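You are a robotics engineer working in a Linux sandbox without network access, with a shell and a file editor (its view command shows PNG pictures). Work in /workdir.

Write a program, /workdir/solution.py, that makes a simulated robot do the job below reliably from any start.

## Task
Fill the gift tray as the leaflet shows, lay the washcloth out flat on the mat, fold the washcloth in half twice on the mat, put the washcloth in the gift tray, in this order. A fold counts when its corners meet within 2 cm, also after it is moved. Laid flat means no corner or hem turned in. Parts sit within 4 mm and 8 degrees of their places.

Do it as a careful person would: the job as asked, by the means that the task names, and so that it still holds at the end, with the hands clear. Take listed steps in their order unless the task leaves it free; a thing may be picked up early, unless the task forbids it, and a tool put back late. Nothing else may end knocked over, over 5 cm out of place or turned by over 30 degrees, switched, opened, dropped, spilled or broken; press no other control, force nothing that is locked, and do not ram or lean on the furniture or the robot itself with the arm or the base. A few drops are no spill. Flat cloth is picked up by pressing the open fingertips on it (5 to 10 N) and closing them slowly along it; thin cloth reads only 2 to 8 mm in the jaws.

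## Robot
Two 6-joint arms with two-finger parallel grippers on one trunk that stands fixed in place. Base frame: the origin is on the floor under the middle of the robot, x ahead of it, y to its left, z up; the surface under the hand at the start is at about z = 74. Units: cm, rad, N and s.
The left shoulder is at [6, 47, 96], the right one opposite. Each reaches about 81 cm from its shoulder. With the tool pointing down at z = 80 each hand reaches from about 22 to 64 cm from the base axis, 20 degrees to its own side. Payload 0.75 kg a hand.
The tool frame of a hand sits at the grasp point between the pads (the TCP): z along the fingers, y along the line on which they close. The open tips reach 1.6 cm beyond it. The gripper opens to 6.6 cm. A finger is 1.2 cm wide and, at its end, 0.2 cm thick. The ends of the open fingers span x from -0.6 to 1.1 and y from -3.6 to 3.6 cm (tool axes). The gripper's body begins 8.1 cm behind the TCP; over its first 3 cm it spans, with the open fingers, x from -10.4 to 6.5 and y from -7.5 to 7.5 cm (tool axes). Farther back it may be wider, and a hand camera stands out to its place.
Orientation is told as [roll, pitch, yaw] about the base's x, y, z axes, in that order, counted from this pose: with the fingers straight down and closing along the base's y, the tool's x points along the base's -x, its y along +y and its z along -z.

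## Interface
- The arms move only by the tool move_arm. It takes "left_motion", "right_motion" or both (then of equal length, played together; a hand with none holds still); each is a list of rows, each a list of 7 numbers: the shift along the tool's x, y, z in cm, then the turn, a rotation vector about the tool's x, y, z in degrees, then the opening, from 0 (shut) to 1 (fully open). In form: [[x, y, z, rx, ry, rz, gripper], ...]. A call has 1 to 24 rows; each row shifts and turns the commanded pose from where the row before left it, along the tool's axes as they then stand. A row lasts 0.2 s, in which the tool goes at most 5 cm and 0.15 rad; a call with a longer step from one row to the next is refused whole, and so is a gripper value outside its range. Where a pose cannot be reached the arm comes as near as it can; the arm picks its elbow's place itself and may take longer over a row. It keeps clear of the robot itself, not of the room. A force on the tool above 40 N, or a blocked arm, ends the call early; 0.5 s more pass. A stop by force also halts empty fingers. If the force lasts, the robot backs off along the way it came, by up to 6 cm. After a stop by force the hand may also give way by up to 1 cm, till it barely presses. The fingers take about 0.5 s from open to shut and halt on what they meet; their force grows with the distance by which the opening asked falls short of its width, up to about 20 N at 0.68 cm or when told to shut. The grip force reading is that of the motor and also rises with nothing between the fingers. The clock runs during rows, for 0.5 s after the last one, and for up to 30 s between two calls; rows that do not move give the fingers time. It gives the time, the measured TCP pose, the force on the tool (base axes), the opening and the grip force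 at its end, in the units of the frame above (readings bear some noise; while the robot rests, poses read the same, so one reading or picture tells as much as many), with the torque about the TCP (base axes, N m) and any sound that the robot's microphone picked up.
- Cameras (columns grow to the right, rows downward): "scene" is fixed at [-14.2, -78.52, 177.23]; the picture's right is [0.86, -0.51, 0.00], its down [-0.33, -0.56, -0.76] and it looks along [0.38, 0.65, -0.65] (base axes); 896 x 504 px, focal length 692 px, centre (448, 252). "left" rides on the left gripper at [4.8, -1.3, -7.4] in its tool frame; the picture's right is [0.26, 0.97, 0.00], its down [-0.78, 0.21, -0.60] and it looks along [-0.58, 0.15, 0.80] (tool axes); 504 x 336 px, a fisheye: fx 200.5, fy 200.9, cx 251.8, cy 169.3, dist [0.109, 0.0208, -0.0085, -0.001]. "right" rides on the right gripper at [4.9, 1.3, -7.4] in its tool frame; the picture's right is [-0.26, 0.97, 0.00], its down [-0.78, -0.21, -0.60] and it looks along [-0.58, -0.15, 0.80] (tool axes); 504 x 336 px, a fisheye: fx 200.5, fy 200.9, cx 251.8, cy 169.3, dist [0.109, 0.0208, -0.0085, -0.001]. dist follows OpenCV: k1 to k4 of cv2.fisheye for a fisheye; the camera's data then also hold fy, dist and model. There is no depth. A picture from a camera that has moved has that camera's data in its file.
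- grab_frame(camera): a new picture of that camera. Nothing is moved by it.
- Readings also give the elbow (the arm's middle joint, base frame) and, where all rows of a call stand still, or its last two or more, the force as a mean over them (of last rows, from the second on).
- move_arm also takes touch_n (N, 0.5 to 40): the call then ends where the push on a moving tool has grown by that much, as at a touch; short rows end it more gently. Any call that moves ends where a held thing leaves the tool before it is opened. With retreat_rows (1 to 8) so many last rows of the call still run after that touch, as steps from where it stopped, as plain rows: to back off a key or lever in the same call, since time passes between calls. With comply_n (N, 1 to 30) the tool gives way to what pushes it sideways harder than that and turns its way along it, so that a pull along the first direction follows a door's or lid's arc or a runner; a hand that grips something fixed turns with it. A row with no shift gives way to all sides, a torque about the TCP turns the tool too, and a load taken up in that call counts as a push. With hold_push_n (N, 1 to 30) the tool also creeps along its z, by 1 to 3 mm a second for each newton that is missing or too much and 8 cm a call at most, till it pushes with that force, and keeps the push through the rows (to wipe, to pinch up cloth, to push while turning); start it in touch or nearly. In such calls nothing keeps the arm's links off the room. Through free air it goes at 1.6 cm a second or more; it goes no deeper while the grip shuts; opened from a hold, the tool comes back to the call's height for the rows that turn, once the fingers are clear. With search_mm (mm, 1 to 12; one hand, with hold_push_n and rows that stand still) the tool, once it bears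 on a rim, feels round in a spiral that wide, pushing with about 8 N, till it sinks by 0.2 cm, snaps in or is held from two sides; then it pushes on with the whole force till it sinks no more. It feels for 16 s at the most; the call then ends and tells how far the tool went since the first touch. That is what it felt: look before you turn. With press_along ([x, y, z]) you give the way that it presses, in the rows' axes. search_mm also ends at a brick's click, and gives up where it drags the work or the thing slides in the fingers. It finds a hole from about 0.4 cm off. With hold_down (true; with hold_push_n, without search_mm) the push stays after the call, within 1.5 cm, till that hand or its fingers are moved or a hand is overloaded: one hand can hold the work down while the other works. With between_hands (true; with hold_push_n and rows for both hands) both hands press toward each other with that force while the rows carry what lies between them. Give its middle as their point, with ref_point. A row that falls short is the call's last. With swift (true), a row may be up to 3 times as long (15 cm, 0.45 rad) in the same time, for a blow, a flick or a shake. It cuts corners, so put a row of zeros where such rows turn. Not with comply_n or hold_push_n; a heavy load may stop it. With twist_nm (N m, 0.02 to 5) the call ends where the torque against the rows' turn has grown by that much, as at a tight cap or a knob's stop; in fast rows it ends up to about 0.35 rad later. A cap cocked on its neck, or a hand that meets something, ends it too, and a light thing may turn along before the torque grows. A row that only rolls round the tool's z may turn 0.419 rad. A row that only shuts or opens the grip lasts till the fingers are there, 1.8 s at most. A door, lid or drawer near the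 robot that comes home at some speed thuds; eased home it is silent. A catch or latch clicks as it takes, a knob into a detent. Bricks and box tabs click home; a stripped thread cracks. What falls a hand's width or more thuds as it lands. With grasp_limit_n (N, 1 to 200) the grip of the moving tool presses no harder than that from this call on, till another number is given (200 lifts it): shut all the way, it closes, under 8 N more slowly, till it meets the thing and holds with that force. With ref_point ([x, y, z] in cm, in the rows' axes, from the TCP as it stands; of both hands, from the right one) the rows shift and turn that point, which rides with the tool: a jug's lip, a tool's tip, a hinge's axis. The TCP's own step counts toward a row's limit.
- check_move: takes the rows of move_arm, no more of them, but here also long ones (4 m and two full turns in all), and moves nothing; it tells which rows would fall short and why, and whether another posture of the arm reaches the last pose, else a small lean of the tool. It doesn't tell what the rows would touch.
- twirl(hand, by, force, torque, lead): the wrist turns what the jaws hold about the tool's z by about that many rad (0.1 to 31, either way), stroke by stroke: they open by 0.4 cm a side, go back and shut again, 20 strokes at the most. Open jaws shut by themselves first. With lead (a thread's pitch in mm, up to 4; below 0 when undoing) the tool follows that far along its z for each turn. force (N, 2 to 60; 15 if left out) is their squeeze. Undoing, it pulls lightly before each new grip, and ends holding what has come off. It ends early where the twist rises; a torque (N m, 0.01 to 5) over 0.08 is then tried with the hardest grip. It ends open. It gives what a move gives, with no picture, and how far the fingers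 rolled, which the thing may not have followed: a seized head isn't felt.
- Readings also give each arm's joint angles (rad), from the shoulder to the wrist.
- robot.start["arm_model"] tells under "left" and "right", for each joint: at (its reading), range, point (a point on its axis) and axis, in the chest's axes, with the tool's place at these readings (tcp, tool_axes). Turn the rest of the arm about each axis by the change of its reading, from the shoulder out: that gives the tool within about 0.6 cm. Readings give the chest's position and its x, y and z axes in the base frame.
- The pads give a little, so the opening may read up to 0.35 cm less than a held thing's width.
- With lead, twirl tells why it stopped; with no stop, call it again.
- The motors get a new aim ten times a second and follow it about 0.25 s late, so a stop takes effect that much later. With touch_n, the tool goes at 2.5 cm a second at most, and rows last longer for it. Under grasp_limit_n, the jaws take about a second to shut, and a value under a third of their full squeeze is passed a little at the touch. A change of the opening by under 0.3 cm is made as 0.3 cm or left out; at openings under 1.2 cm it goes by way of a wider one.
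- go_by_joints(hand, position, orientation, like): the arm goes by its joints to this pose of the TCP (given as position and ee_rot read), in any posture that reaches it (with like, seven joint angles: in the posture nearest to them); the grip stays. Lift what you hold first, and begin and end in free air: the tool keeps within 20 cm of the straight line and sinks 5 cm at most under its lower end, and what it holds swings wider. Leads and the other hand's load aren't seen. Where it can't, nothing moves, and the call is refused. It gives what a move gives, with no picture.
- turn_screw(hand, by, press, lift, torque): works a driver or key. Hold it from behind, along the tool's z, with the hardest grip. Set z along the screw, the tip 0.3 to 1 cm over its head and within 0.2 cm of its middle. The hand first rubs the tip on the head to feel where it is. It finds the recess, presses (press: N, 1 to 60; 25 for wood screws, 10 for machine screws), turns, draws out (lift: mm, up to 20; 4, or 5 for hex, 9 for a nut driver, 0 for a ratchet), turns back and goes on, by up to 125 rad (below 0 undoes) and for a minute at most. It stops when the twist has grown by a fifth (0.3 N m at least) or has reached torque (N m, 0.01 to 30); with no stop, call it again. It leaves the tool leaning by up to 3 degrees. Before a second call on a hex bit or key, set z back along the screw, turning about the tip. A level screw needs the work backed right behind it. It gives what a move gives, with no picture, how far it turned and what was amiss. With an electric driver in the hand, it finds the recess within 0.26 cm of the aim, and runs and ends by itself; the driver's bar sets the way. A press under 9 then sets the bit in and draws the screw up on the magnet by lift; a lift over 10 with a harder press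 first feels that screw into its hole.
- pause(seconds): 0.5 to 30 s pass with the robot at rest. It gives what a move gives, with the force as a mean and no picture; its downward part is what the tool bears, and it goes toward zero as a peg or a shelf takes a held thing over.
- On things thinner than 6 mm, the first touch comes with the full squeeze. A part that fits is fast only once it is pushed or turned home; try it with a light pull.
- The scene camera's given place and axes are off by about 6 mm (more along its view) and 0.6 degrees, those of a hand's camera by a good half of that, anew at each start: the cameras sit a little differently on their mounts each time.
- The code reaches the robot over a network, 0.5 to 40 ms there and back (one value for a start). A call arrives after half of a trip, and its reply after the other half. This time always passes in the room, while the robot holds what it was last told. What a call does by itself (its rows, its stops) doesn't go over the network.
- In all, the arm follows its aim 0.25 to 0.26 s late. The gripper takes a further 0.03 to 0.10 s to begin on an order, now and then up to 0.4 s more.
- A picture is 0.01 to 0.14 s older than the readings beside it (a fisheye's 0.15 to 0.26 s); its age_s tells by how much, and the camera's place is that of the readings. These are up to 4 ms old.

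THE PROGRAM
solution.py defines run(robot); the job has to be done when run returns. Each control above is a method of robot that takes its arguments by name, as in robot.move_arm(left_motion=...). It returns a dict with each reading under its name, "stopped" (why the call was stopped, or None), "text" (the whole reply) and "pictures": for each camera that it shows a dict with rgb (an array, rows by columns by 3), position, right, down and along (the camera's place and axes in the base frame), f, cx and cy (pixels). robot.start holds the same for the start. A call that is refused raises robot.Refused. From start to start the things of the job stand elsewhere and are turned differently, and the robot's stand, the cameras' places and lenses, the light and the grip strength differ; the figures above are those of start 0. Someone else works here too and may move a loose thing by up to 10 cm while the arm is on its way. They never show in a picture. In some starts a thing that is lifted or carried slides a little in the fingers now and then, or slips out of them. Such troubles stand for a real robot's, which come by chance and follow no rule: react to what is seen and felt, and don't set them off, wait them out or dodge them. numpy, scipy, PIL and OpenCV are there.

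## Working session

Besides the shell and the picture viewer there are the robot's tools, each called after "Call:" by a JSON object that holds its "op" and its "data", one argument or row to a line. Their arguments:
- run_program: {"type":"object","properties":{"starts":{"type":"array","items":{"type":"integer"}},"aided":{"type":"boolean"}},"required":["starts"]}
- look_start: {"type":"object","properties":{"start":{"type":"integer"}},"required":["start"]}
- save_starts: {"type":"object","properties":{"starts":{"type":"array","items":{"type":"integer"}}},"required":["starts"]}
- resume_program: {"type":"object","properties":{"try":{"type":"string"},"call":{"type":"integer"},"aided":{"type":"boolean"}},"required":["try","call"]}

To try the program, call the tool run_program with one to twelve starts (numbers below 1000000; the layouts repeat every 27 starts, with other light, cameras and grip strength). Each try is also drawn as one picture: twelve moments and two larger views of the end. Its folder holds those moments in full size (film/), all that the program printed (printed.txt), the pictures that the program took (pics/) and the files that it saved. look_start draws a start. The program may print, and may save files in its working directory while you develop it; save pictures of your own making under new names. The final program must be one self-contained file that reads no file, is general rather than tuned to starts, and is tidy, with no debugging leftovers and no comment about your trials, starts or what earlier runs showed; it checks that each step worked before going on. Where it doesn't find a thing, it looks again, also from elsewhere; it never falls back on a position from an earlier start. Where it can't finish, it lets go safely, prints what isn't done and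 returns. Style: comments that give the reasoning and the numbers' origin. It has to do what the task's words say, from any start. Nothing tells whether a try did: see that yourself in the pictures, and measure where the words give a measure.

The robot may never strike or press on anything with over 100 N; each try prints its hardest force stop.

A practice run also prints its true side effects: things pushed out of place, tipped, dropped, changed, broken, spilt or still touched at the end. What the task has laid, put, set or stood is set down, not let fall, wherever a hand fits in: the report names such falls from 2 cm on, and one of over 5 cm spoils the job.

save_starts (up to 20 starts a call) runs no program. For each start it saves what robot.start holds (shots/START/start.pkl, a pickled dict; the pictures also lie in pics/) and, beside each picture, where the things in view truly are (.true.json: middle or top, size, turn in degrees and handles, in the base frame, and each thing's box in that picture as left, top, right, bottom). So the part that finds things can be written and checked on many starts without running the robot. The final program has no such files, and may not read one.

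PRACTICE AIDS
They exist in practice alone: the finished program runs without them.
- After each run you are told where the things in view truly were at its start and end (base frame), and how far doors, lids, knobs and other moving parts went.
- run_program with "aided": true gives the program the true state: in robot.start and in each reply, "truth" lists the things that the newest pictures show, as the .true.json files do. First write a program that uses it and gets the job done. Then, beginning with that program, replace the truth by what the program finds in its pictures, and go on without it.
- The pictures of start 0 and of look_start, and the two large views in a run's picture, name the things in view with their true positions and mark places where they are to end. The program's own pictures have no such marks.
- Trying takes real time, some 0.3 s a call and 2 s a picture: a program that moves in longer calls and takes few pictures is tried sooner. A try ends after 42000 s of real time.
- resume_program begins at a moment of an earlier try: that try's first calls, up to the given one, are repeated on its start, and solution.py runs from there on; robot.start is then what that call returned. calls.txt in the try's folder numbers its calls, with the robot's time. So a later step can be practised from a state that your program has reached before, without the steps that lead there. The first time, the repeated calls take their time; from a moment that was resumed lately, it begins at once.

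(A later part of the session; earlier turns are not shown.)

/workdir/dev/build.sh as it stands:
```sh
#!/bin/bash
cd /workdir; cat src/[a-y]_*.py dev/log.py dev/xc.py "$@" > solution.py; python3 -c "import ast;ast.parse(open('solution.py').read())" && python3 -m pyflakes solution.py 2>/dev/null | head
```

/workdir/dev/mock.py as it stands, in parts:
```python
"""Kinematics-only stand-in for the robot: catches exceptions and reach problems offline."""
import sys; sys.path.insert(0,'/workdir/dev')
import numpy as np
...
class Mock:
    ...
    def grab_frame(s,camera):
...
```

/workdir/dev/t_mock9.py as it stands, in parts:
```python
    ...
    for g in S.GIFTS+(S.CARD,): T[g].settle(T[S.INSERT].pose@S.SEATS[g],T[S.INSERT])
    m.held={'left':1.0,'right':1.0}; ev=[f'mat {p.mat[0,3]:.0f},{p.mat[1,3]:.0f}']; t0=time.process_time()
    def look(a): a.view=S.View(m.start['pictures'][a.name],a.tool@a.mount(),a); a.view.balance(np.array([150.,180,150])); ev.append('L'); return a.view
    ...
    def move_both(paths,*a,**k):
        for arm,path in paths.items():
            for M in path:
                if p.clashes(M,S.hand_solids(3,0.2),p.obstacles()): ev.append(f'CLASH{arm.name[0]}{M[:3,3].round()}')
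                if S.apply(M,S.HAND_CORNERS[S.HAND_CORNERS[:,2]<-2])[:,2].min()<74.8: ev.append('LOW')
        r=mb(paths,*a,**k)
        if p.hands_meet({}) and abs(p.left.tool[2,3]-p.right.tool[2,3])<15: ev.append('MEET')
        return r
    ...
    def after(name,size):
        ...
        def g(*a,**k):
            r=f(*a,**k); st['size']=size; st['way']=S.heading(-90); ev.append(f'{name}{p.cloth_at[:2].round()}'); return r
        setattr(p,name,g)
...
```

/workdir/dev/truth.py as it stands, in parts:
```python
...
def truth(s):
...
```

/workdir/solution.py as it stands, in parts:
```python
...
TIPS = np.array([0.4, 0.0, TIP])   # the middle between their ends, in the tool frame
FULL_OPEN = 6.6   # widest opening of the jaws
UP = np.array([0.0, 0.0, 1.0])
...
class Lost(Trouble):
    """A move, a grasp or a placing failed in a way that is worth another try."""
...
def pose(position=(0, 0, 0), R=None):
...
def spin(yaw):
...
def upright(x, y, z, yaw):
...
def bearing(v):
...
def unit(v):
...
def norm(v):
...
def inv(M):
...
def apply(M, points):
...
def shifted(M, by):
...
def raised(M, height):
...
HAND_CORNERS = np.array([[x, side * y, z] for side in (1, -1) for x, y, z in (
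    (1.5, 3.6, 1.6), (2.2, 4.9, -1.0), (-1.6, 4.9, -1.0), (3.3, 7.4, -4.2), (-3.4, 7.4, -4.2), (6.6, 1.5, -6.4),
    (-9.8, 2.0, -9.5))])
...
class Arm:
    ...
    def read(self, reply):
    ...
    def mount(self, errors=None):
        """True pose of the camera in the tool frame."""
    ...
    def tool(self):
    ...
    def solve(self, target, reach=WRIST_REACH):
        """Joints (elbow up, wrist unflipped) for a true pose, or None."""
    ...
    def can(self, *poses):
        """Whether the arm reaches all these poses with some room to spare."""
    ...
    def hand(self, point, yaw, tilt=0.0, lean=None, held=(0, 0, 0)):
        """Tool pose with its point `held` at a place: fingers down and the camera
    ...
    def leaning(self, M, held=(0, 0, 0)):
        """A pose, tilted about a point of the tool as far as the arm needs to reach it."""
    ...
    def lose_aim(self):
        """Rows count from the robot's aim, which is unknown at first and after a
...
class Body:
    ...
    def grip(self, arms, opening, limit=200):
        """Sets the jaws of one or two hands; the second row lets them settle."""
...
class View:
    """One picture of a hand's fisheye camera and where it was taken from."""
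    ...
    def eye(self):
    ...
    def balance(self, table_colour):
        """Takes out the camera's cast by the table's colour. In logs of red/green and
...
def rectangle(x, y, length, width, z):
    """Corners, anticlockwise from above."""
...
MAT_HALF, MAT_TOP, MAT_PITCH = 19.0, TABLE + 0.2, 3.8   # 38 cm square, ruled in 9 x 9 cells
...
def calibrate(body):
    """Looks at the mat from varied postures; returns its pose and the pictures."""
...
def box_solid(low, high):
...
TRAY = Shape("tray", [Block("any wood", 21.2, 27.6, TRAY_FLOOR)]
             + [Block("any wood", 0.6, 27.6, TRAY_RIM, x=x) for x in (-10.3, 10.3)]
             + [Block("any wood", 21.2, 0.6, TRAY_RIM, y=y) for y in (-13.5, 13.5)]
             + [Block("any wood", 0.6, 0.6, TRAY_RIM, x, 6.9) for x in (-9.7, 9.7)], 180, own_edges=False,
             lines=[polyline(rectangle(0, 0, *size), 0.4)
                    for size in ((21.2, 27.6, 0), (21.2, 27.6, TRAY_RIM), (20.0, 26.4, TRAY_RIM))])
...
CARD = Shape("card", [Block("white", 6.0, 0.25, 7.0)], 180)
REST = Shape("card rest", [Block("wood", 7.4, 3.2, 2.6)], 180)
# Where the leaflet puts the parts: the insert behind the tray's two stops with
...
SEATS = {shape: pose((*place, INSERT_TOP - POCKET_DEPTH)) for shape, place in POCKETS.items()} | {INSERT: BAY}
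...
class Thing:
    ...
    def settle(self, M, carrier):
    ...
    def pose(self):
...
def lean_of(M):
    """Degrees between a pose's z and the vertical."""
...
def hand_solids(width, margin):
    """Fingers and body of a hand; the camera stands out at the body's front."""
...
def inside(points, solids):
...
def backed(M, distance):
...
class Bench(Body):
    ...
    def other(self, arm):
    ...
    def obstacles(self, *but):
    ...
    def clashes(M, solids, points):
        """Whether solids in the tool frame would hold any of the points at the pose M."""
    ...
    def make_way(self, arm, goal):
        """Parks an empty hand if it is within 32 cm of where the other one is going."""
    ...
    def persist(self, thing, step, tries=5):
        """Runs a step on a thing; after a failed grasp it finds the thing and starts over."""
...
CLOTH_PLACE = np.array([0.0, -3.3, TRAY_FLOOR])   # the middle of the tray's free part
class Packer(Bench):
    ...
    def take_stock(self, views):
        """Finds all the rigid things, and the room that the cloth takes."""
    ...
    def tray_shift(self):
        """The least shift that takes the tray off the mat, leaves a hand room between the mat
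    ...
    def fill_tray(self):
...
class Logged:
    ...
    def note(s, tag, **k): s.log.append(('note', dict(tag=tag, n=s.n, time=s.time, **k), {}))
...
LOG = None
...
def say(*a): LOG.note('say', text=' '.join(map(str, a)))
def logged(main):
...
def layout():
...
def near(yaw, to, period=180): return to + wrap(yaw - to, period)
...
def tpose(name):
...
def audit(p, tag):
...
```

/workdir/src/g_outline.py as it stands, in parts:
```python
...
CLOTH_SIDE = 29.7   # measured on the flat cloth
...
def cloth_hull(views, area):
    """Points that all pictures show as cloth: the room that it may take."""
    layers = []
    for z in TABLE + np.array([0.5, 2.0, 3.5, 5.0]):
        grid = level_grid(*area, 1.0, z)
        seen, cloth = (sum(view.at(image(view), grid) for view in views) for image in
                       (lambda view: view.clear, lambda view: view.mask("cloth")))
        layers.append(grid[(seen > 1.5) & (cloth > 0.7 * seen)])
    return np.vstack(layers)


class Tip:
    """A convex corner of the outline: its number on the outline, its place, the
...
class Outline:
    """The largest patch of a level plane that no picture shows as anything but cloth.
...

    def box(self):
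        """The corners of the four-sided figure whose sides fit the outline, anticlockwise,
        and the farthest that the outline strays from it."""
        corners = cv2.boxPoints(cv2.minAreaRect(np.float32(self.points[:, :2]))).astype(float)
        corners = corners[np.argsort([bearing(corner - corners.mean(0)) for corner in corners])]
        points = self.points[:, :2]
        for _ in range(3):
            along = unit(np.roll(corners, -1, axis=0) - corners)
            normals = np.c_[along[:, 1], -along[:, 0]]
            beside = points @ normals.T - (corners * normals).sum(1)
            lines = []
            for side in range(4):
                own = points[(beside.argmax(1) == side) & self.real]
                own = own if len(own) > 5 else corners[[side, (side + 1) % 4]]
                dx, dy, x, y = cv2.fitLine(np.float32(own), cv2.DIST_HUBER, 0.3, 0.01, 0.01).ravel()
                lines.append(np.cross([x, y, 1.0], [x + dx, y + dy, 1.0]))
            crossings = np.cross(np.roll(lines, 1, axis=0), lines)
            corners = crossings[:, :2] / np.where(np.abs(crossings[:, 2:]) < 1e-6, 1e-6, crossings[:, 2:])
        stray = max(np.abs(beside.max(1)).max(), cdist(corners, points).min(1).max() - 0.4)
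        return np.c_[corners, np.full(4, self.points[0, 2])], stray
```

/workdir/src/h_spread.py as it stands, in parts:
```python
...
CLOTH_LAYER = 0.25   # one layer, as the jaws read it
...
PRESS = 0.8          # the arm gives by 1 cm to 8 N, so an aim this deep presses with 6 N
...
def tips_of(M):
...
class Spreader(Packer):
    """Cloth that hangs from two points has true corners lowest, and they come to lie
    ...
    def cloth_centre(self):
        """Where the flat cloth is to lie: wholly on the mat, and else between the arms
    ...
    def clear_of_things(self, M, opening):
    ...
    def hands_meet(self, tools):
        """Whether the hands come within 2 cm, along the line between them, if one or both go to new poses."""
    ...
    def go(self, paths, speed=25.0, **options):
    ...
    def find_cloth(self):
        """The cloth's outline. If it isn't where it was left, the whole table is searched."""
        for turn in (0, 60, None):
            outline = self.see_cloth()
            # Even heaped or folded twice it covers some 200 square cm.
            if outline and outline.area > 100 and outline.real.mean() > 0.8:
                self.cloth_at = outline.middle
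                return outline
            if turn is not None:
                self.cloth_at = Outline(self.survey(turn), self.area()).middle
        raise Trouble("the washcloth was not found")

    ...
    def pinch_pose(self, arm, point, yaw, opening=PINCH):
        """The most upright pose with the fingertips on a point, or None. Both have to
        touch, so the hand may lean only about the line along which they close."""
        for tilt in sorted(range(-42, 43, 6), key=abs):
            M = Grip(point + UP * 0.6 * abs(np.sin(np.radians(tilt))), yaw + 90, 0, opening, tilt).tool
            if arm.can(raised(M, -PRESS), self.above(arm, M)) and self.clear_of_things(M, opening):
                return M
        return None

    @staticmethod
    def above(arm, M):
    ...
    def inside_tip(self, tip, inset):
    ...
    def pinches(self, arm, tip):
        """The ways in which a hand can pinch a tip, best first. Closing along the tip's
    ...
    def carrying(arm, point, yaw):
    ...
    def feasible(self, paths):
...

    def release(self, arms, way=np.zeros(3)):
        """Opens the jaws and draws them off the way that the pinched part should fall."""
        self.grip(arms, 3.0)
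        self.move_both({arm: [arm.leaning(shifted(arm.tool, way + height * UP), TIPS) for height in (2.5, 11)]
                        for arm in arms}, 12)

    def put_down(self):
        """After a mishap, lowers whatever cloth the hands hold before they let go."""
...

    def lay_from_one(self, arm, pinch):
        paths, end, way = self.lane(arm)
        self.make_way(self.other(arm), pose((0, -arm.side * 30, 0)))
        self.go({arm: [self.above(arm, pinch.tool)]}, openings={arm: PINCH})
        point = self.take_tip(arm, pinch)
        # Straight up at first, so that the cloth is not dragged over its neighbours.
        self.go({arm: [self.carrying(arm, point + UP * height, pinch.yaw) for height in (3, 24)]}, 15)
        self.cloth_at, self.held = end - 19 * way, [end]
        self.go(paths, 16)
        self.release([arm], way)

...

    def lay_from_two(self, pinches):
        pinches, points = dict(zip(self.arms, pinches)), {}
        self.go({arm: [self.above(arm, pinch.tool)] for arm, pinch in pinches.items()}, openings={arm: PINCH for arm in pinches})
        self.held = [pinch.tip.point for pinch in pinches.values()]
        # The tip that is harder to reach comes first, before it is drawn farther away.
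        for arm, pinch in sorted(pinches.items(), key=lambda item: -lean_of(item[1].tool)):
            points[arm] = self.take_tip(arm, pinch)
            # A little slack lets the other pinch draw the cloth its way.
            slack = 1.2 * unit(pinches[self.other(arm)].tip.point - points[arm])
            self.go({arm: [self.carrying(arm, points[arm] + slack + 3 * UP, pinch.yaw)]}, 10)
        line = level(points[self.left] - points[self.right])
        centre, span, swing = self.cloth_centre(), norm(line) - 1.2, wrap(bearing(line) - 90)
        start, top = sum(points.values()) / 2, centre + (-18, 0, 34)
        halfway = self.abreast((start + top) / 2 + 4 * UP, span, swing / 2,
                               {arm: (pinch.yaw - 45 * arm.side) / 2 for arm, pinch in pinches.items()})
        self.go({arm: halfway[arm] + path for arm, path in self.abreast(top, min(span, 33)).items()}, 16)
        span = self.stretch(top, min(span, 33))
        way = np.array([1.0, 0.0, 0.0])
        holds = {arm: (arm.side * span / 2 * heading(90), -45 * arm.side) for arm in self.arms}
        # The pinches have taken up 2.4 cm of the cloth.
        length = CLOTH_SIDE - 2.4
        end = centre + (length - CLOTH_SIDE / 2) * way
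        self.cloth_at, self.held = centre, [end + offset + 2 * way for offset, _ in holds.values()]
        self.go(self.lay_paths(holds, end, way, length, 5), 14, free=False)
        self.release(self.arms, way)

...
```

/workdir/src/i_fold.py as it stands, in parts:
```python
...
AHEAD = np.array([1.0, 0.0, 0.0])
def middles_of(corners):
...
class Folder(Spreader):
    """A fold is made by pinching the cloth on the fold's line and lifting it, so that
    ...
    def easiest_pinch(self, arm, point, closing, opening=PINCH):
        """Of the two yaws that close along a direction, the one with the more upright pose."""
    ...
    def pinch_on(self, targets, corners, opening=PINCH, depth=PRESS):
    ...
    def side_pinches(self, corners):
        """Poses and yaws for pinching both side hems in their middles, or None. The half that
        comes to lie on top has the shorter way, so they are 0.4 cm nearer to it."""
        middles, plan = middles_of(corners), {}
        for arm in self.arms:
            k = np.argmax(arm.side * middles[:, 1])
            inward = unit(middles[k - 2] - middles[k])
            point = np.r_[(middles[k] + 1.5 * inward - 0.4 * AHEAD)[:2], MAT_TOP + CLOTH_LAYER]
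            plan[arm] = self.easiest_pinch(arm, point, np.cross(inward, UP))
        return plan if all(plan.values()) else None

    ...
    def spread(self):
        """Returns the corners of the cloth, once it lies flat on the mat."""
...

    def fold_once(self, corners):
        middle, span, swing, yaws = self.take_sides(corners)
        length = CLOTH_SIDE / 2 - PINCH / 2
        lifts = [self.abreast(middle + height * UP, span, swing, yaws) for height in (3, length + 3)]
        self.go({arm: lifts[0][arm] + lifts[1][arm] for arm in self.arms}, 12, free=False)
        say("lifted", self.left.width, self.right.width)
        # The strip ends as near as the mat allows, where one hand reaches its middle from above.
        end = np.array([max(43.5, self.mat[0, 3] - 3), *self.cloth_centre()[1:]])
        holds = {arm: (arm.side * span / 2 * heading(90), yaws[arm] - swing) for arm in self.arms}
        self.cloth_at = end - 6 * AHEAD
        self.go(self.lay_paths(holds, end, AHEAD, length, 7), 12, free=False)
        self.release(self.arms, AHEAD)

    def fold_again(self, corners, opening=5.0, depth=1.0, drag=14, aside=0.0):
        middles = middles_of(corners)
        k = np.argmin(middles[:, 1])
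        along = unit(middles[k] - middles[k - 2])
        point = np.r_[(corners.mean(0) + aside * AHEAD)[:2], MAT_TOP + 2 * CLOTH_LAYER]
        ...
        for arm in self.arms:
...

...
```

```bash
cd /workdir; python3 - <<'E'
import re
s=open('src/h_spread.py').read()
s=s.replace('''            if arm.can(raised(M, -PRESS), self.above(arm, M)) and self.clear_of_things(M, opening):
                return M
        return None
''','''            if arm.can(raised(M, -PRESS), self.above(arm, M)) and self.clear_of_things(M, opening):
                # The wrist needs some roll left for the moves that follow.
                return M if abs(arm.solve(M)[5]) < 2.75 else None
        return None
''')
s=s.replace('''        self.grip(arms, 3.0)
        self.move_both({arm: [arm.leaning(shifted(arm.tool, way + height * UP), TIPS) for height in (2.5, 11)]
                        for arm in arms}, 12)
''','''        self.grip(arms, opening)
        paths = {arm: [arm.leaning(shifted(arm.tool, way + height * UP), TIPS) for height in (2.5, 11)] for arm in arms}
        for arm, path in paths.items():
            if not arm.can(*path):
                path[:] = [backed(arm.tool, distance) for distance in (2.5, 11)]
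        self.move_both(paths, 12)
''').replace("def release(self, arms, way=np.zeros(3)):","def release(self, arms, way=np.zeros(3), opening=3.0):")
open('src/h_spread.py','w').write(s)
s=open('src/g_outline.py').read()
s=s.replace('''    def box(self):''','''    def chord(self, outward, length):
        """The middle of the foremost line across a corner that is so long, and how far
        behind the corner's tip it lies: half its length, if the corner is square and single."""
        aside = np.cross(UP, outward)
        points = self.points[np.argsort(-self.points @ outward)]
        low, high = np.minimum.accumulate(points @ aside), np.maximum.accumulate(points @ aside)
        k = np.argmax(high - low >= length)
        return points[k] + ((low[k] + high[k]) / 2 - points[k] @ aside) * aside, (points[0] - points[k]) @ outward

    def box(self):''')
open('src/g_outline.py','w').write(s)
s=open('src/i_fold.py').read()
s=s[:s.index('    def fold_again(')]
s=s.replace('''        """Poses and yaws for pinching both side hems in their middles, or None. The half that
        comes to lie on top has the shorter way, so they are 0.4 cm nearer to it."""''','''        """Poses and yaws for pinching both side hems in their middles, or None. The half that
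        comes to lie on top has the shorter way, so they are 0.8 cm nearer to it."""''').replace("- 0.4 * AHEAD)","- 0.8 * AHEAD)")
s+='''    # ---- the second fold

    @staticmethod
    def strain(arm, point):
        """By how many cm a point is too far for a hand that points straight down, or too near."""
        distance = norm((point - arm.shoulder)[:2])
        return max(0.0, distance - 56, 30 - distance) + 3 * max(0.0, 28 - point[0])

    def sweep_path(self, arm, end, way, yaw, length, drag=20, tilts=(0, 0, 0, 0)):
        steps = ((-length - drag, length + 2.5), (2.5 - length - drag / 4, length - 2.0), (-3, 3.2), (0, 1.0))
        return [arm.leaning(arm.hand(end + along * way + height * UP, yaw, tilt, bearing(-way), TIPS), TIPS)
                for (along, height), tilt in zip(steps, tilts)]

    def second_folds(self, corners, opening, aside):
        """Ways to drape the strip, easiest first."""
        middles = middles_of(corners)
        k = np.argmin(middles[:, 1])
        along, points, length = unit(middles[k] - middles[k - 2]), self.obstacles()[::3], CLOTH_SIDE / 2 - opening / 2
        choices = []
        for arm, side in itertools.product(self.arms, (1, -1)):
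            # The half that leads comes to lie below and has the longer way.
            point = np.r_[(corners.mean(0) - 0.45 * side * along + aside * AHEAD)[:2], MAT_TOP + 2 * CLOTH_LAYER]
            plan = self.easiest_pinch(arm, point, along, opening)
            for turn, x, y in itertools.product(range(-180, 180, 30), (-7, -3.5, 0, 3.5, 7), (-7, -3.5, 0, 3.5, 7)) if plan else ():
                way = spin(turn) @ (side * along)
                centre, outward = self.mat[:3, 3] + (x, y, 0), unit(-way - side * np.cross(UP, way))
                end, corner = centre + 6.5 * way + 0.4 * UP, centre + 9 * outward
                cost = (self.strain(arm, end - (length + 20) * way) / 2 + self.strain(arm, end) + self.strain(self.right, corner)
                        + lean_of(plan[0]) / 2 + abs(turn) / 90 + norm((x, y)) / 5)
                choices.append((cost, len(choices), arm, plan, plan[1] + turn, end, way, corner, outward))
        for _, _, arm, plan, yaw, end, way, corner, outward in sorted(choices)[:150]:
            lane = apply(inv(upright(*end, bearing(way))), points)
            if (not inside(lane, [box_solid((-length - 24, -10, -9), (3, 10, 20))]).any()
                    and self.feasible({arm: self.sweep_path(arm, end, way, yaw, length)})
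                    and self.corner_pinch(corner, outward)):
                return arm, plan, yaw, end, way, corner
        raise Lost("the middle of the folded washcloth is out of reach")

    def fold_again(self, corners, opening=5.0, aside=0.0, depth=1.0):
        """Returns about where the cloth's four corners now lie."""
        arm, (M, first_yaw), yaw, end, way, corner = self.second_folds(corners, opening, aside)
        self.make_way(self.other(arm), pose((0, -arm.side * 30, 0)))
        self.pinch_on({arm: M}, corners, opening, depth)
        if arm.width < 2.5 * CLOTH_LAYER:
            raise Lost("the pinch did not take both layers")
        length = CLOTH_SIDE / 2 - opening / 2
        self.go({arm: [self.carrying(arm, tips_of(M) + height * UP, first_yaw) for height in (3, length + 3)]}, 12)
        self.cloth_at = end - 6.5 * way
        self.sweep_down(arm, end + aside * AHEAD * 0, way, yaw, length)
        self.release([arm], way)
        return corner

    def sweep_down(self, arm, end, way, yaw, length):
        self.go({arm: self.sweep_path(arm, end, way, yaw, length)}, 12)

    # ---- the corner where the four layers end

    def corner_pinch(self, point, outward):
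        return self.easiest_pinch(self.right, point, np.cross(UP, outward), FULL_OPEN)

    def open_corner(self, near):
        corners = self.find_cloth().box()[0]
        k = np.argmin(norm(corners - near))
        return corners[k], unit(corners[k] - corners[k - 2])

    def see_corner(self, corner, outward, floor):
        arm = self.right
        plan = self.corner_pinch(np.r_[(corner - 1.5 * outward)[:2], floor], outward)
        if plan is None:
            raise Lost("the washcloth's corner is out of reach")
        self.make_way(self.left, plan[0])
        self.go({arm: [self.above(arm, plan[0])]}, openings={arm: FULL_OPEN})
        outline = Outline([self.look(arm)], (corner[:2] - 9, corner[:2] + 9), floor + 0.8)
        if outline.area < 30:
            raise Lost("the washcloth is no longer where it was")
        return outline

    def clamp(self, outline, outward, floor, chord=5.9, height=-0.3, opening=0.0):
        arm = self.right
        middle, depth = outline.chord(outward, chord)
        plan = self.corner_pinch(np.r_[(middle + 0.8 * outward)[:2], floor], outward)
        if plan is None:
            raise Lost("the washcloth's corner is out of reach")
        M, yaw = plan
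        self.go({arm: [raised(M, 3.2)]}, 15)
        self.go({arm: [raised(M, 2.4)]}, 5)
        self.go({arm: [raised(M, height)]}, 4, free=False)
        say("clamp", chord, "depth", round(depth, 2), "off", tips_of(arm.tool) - tips_of(M), "F", arm.force, "lean", round(lean_of(M)))
        self.before_closing(tips_of(M), outward)
        self.grip(arm, opening)
        return tips_of(M), yaw, depth

    def before_closing(self, point, outward):
        pass

    def carry_path(self, point, outward, yaw, length, drag):
        steps = ((-length - drag, length + 3.5), (1 - length - drag / 2, length - 1), (-length / 3, length / 2), (-1.0, 2.5), (0, 0.3))
        return [self.carrying(self.right, point + along * outward + height * UP, yaw) for along, height in steps]
'''
open('src/i_fold.py','w').write(s)
E
cat > dev/e10.py <<'E'
# ---- sweep and corner-squaring experiments ----
RIGID = {3, 5}
LIMIT = 560
# opening, aside, depth of the fold-2 pinch; kind of squaring
PLAN = {1: ((5, 0, 1.0), 'full'), 2: ((5, -2.5, 1.0), 'full'), 10: ((4, -4.5, 1.2), 'full'), 11: ((6.4, 0, 1.0), 'part'), 13: ((5, 0, 1.0), 'part'),
        19: ((6.4, -2.5, 1.2), 'full'), 4: ((5, 0, 1.4), 'full'), 3: ((5, 0, 1.0), 'full'), 5: ((5, -1.5, 1.0), 'part')}
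SWEEPS = [(20, (0, 0, 0, 0), 12), (20, (-20, -20, -5, 0), 12), (20, (0, 0, 30, 35), 12), (12, (0, 0, 0, 0), 24)]
class TimeUp(Exception): pass
def cloth_truth():
    w = LOG.truth['washcloth']; return apply(G, w['own_corners']), w['lies_open']
def report(tag, **k):
    C, o = cloth_truth(); LOG.note('state', name=tag, C=C, open=o, B=apply(G, LOG.truth['washcloth']['corners']), **k); return C
def gaps(C): return np.sort(cdist(C[:, :2], C[:, :2])[np.triu_indices(4, 1)]).round(2)
_see = Spreader.see_cloth
def see_cloth(self):
    if LOG.time > LIMIT and not self.late: raise TimeUp()
    n = LOG.n; o = _see(self); LOG.note('outline', first=n, points=o.points, real=o.real, truth=cloth_truth()); report('seen'); return o
Spreader.see_cloth = see_cloth
Folder.late = False
Folder.before_closing = lambda self, point, out: report('down', point=point, out=out)
def sweep_down(self, arm, end, way, yaw, length):
    order = [SWEEPS[(k + self.round) % 4] for k in range(4)]; results = []
    for k in range(5):
        var = order[k] if k < 4 else min(results)[1]
        if k == 4 and min(results)[0] > results[-1][0] - 0.4: break
        path = self.sweep_path(arm, end + 0.3 * UP * (var[1][3] > 0), way, yaw, length, var[0], var[1])
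        if not arm.can(*path): results.append((99, var)); continue
        if tips_of(arm.tool)[2] < MAT_TOP + 6: self.go({arm: [self.carrying(arm, end - back * way + h * UP, yaw) for back, h in ((3, 5), (length, length + 3))]}, 20)
        self.go({arm: path[:1]}, 22); report('hang', tip=tips_of(arm.tool), way=way, w=arm.width)
        self.go({arm: path[1:]}, var[2]); C = report('swept', tip=tips_of(arm.tool), way=way, var=var, w=arm.width, leans=[round(lean_of(M)) for M in path]); results.append((gaps(C)[-1], var))
    if lean_of(path[-1]) > 20: self.grip(arm, 2.6); self.go({arm: [backed(arm.tool, 3)]}, 10)
Folder.sweep_down = sweep_down
def unfold(p, corner, out):
    tip = Tip(0, corner, out, (90, 90))
    p.inside_tip = lambda tip, inset: Spreader.inside_tip(p, tip, inset + 0.7) + 1.2 * UP
    try:
        for arm in (p.right, p.left):
            options = p.pinches(arm, tip)
            if options: say('UNFOLD'); p.lay_from_one(arm, options[0]); break
    finally: del p.inside_tip
def corner_ops(p, near, kind, tray):
    arm = p.right; corner, out = p.open_corner(near); floor = MAT_TOP; report('fold2', out=out)
    ops = ['wide', kind, 'full', 'carry', kind, 'deep', 'full', 'carry'] if p.round % 2 else ['wide', kind, 'full', 'deep', kind, 'carry', 'full', 'mid']
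    for op in ops:
        o = p.see_corner(corner, out, floor); middle, depth = o.chord(out, 5.9); corner = middle + depth * out
        C = report('look', out=out, depth=depth, depth3=o.chord(out, 3.0)[1], points=o.points)
        if gaps(C)[-1] > 7: break
        if op == 'wide' and depth > 1.7: continue
        chord, height = {'wide': (7.4, 0.0), 'deep': (11, 0.4), 'mid': (8, 0.2)}.get(op, (5.9, -0.3))
        point, yaw, _ = p.clamp(o, out, floor, chord, height, 2.4 if op == 'part' else 0); report('shut', out=out, op=op, w=arm.width, point=point)
        if op in ('carry', 'deep', 'mid'):
            inside_ = (corner - point) @ out; length = 21.5 - inside_
            lift = p.carry_path(point, out, yaw, length, -1)[::-1][1:]; choices = []
            if tray and floor == MAT_TOP:
                T = p.things[TRAY].pose
                for s in (1, -1):
                    way = T[:3, :3] @ unit(np.array([s, -1.0, 0])); end = apply(T, CLOTH_PLACE) + (10.9 - 1.2 - inside_) * way
                    path = p.carry_path(end, way, yaw + bearing(way) - bearing(out), length, 1.5); path.insert(0, arm.leaning(raised(path[0], 5), TIPS))
                    if p.feasible({arm: path}) and p.corner_pinch(end, way): choices.append((lean_of(path[-1]) + lean_of(path[0]) / 3 + abs(arm.solve(path[-1])[5]), s, path, end, way))
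                if not choices: raise Lost('no tray lay')
                _, _, path, end, way = min(choices); lift.append(arm.leaning(raised(lift[-1], 5), TIPS)); floor = end[2]
            else:
                end, way = point, out; path = p.carry_path(end, way, yaw, length, 1.5 if floor > MAT_TOP else 3)
            p.go({arm: lift}, 14); report('hanging', out=out, w=arm.width, point=tips_of(arm.tool)); LOG.grab_frame(camera='scene')
            p.go({arm: path}, 12); out = way; corner = end + inside_ * way; report('laid', out=out, w=arm.width, point=tips_of(arm.tool))
        p.grip(arm, FULL_OPEN); p.go({arm: [raised(arm.tool, 3)]}, 10); report('open', out=out, op=op)
    o = p.see_corner(corner, out, floor); report('look', out=out, depth=o.chord(out, 5.9)[1], depth3=o.chord(out, 3.0)[1], points=o.points)
    p.cloth_at = corner - 10 * out; p.find_cloth()
    return corner, out, floor
def cloth_main(p, lay):
    fold, kind = PLAN[lay]; p.round = lay
    while True:
        p.late = False; corners = p.spread(); report('FLAT'); p.round += 1; p.late = True
        try:
            p.fold_once(corners)
            o = p.find_cloth(); corners, stray = o.box(); C = report('fold1', corners=corners, stray=stray, points=o.points)
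            if gaps(C)[1] > 4: continue
            for more in (0, 0.6, 1.0):
                try:
                    say('TEST fold2', fold, more); near = p.fold_again(corners, fold[0], fold[1], fold[2] + more); break
                except Lost as e:
                    say('LOST', e); p.put_down(); corners, stray = p.find_cloth().box()
            else: continue
            corner, out, floor = corner_ops(p, near, kind, lay in RIGID)
            if floor > MAT_TOP or LOG.time > LIMIT - 100: return
            unfold(p, corner, out)
        except Lost as e:
            say('LOST', e); p.put_down()
def main(robot):
    global G, LIMIT
    p = Folder(robot); p.mat, views = calibrate(p); lay = layout()
    LOG.note('cal', mat=p.mat, errors={a.name: a.errors for a in p.arms}, mounts={a.name: a.mounts for a in p.arms})
    G = p.mat @ inv(upright(*LOG.truth['mat']['top'], 0))
    p.take_stock(views); audit(p, 'stock')
    if lay in RIGID:
        p.fill_tray(); audit(p, 'end'); LIMIT += 0.45 * LOG.time
    else: p.persist(p.things[TRAY], p.clear_mat)
    p.cloth_at = p.cloth_points.mean(0); p.cloth_points = np.zeros((0, 3))
    try: cloth_main(p, lay)
    except TimeUp: pass
run = logged(main)
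E
cat > dev/t_mock10.py <<'E'
"""Kinematic mock of the cloth loop: reach problems and exceptions."""
import sys,os,time; sys.path.insert(0,'/workdir/dev'); sys.path.insert(0,'/workdir'); os.chdir('/tmp')
import solution as S, numpy as np, traceback, cv2
from mock import Mock
Real=S.Outline
class Fake(Real):
    def __init__(s,poly):
        P=np.c_[poly,np.full(len(poly),74.45)]; P=np.r_[P,P[:1]]; L=np.r_[0,np.cumsum(S.norm(np.diff(P,axis=0)))]; m=np.arange(0,L[-1],S.CELL)
        s.points=S.gaussian_filter1d(np.array([np.interp(m,L,a) for a in P.T]).T,1.2,axis=0,mode='wrap'); s.real=np.ones(len(m),bool); s.middle=s.points.mean(0); s.area=cv2.contourArea(np.float32(poly))
def rect(c,a,b,yaw=0): return S.apply(S.upright(c[0],c[1],74.45,yaw),S.rectangle(0,0,a,b,0))
_rep=S.report
for n in [int(a) for a in sys.argv[1:]] or list(S.PLAN):
    S.PLAN.setdefault(n,S.PLAN[3]); 
    if os.environ.get('TRAY'): S.RIGID.add(n)
    m=Mock(S,n); S.LOG=S.Logged(m); S.G=np.eye(4); p=S.Folder(S.LOG); p.mat=S.upright(*S.LOG.truth['mat']['top'],0); S.LIMIT=260
    for a in p.arms: a.lag={1:np.zeros(6),-1:np.zeros(6)}; a.lose_aim()
    T=p.things; T[S.TRAY].settle(S.tpose('tray'),None); 'card rest' in S.LOG.truth and T[S.REST].settle(S.tpose('card rest'),None)
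    sh=p.tray_shift(); T[S.TRAY].settle(S.shifted(T[S.TRAY].pose,sh),None); T[S.INSERT].settle(T[S.TRAY].pose@S.BAY,T[S.TRAY])
    for g in S.GIFTS+(S.CARD,): T[g].settle(T[S.INSERT].pose@S.SEATS[g],T[S.INSERT])
    m.held={'left':1.0,'right':1.0}; ev=[f'mat {p.mat[0,3]:.0f},{p.mat[1,3]:.0f}']; t0=time.process_time()
    def look(a): a.view=S.View(m.start['pictures'][a.name],a.tool@a.mount(),a); a.view.balance(np.array([150.,180,150])); return a.view
    p.look=look; p.still_there=lambda *a:True
    st=dict(size=(29.7,29.7,9),at=None)
    def poly():
        a,b,y=st['size']; return rect(p.cloth_at if st['at'] is None else st['at'],a,b,y)
    S.Outline=lambda *a,**k: Fake(poly()[:,:2])
    S.cloth_truth=lambda:(np.random.randn(4,3)*0.5,1.0)
    S.LOG.truth.setdefault('washcloth',{}).setdefault('corners',[[0,0,0]]*4); m.tr[:]=[a for a in m.tr if a['name']!='washcloth']
    def report(tag,**k):
        if tag=='swept': st['size']=(15.3,15.3,S.bearing(k['way'])); ev.append(f"{k['leans']}")
        if tag=='laid': st['size']=(15.3,15.3,S.bearing(k['out'])+45); st['at']=k['point']-st['inside']*k['out']; ev.append(f"laid{k['point'][:2].round()}{S.lean_of(p.right.tool):.0f}")
        if tag=='shut': st['inside']=(k['point']-poly().mean(0))@k['out']
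        if tag=='fold2': ev.append(f"out{S.bearing(k['out']):.0f}")
        return _rep(tag,**k)
    S.report=report
    sp=p.span; p.span=lambda:min(sp(),26.6); mb=p.move_both
    def move_both(paths,*a,**k):
        for arm,path in paths.items():
            for M in path:
                if p.clashes(M,S.hand_solids(3,0.2),p.obstacles()): ev.append(f'CLASH{arm.name[0]}{M[:3,3].round()}')
                if S.apply(M,S.HAND_CORNERS[S.HAND_CORNERS[:,2]<-2])[:,2].min()<74.8: ev.append('LOW')
        r=mb(paths,*a,**k)
        if p.hands_meet({}) and abs(p.left.tool[2,3]-p.right.tool[2,3])<15: ev.append('MEET')
        return r
    p.move_both=move_both
    def after(name,size):
        f=getattr(p,name)
        def g(*a,**k):
            st['at']=None; r=f(*a,**k); st['size']=size or st['size']; ev.append(f'{name}{p.cloth_at[:2].round()}'); return r
        setattr(p,name,g)
    after('slide',(29.7,29.7,1)); after('fold_once',(15.3,29.7,1)); after('fold_again',None); after('lay_from_one',(14,33,60)); after('lay_from_two',(29.7,29.7,8))
    p.cloth_at=p.cloth_centre()+(2.5,0,0)
    try: S.cloth_main(p,n)
    except S.TimeUp: pass
    except Exception: ev.append(traceback.format_exc()[-700:])
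    print(n,' '.join(ev),'t',round(m.t),'cpu',round(time.process_time()-t0),[e[1]['text'] for e in S.LOG.log if e[0]=='note' and e[1].get('text','')[:4] in('LOST',)],flush=True)
E
dev/build.sh dev/e10.py; python3 dev/t_mock10.py 2>&1 | cut -c1-520
```

```text
1 mat 44,-6 slide[42. -3.] fold_once[38. -3.] [12, 0, 30, 35] [0, 0, 0, 0] [12, 0, 0, 0] [20, 20, 5, 0] fold_again[ 37. -10.] out-74 laid[ 39. -15.]0 laid[ 40. -18.]0 laid[ 39. -17.]0 t 175 cpu 4 []
2 mat 39,-1 slide[42.  0.] fold_once[38.  0.] [0, 0, 0, 0] [10, 0, 0, 0] [19, 20, 5, 0] [10, 0, 30, 35] fold_again[36. -8.] out-74 laid[ 38. -16.]0 laid[ 37. -14.]0 laid[ 38. -16.]0 t 178 cpu 3 []
10 mat 39,-6 slide[42. -3.] fold_once[38. -3.] [0, 0, 0, 0] [6, 0, 0, 0] [16, 20, 5, 0] [6, 0, 30, 35] [6, 0, 0, 0] fold_again[ 36. -13.] out-74 laid[ 38. -21.]0 laid[ 37. -19.]0 laid[ 38. -21.]0 t 177 cpu 3 []
11 mat 39,-11 slide[42. -8.] fold_once[38. -8.] [0, 0, 0, 0] [20, 20, 5, 0] [0, 0, 21, 20] [0, 0, 0, 0] fold_again[36. -8.] out-134 laid[ 32. -12.]0 laid[ 30. -14.]0 laid[ 31. -13.]0 lay_from_one[38. -6.] lay_from_two[42. -8.] slide[42. -8.] fold_once[38. -8.] [20, 20, 5, 0] [0, 0, 21, 20] [0, 0, 0, 0] [0, 0, 0, 0] fold_again[36. -8.] out-134 laid[ 30. -14.]0 laid[ 32. -12.]0 laid[ 30. -14.]0 t 371 cpu 7 []
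13 mat 44,4 slide[42.  1.] fold_once[38.  1.] [20, 0, 30, 35] [10, 0, 0, 0] [20, 0, 0, 0] [26, 19, 5, 0] fold_again[37. -3.] out-74 laid[39. -9.]0 laid[ 40. -11.]0 laid[ 39. -10.]0 t 166 cpu 3 []
19 mat 39,-21 slide[ 42. -18.] fold_once[ 38. -18.] [2, 0, 0, 0] [11, 20, 5, 0] [2, 0, 30, 35] [0, 0, 0, 0] [2, 0, 30, 35] fold_again[ 36. -24.] out136 laid[ 32. -20.]0 laid[ 30. -19.]0 laid[ 30. -19.]0 t 212 cpu 4 []
4 mat 49,9 slide[47.  6.] fold_once[40.  6.] [31, 18, 5, 0] [26, 0, 30, 35] [14, 0, 0, 0] [26, 0, 0, 0] [31, 18, 5, 0] fold_again[42.  9.] out-164 laid[34.  7.]10 laid[37.  7.]14 laid[34.  7.]8 t 211 cpu 4 []
3 mat 39,-1 slide[42.  0.] fold_once[38.  0.] [14, 0, 0, 0] [23, 20, 5, 0] [14, 0, 30, 35] [4, 0, 0, 0] [14, 0, 0, 0] fold_again[36. -4.] out-74 MEET lay_from_two[42.  0.] slide[42.  0.] fold_once[38.  0.] [23, 20, 5, 0] [14, 0, 30, 35] [4, 0, 0, 0] [14, 0, 0, 0] [14, 0, 30, 35] fold_again[36. -4.] out-74 t 275 cpu 6 ['LOST no tray lay', 'LOST no tray lay']
5 mat 39,-1 slide[42.  0.] fold_once[38.  0.] [14, 0, 30, 35] [4, 0, 0, 0] [14, 0, 0, 0] [23, 20, 5, 0] [4, 0, 0, 0] fold_again[36. -4.] out-74 MEET lay_from_two[42.  0.] slide[42.  0.] fold_once[38.  0.] [4, 0, 0, 0] [14, 0, 0, 0] [23, 20, 5, 0] [14, 0, 30, 35] [14, 0, 0, 0] fold_again[36. -4.] out-74 t 294 cpu 7 ['LOST no tray lay', 'LOST no tray lay']
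```

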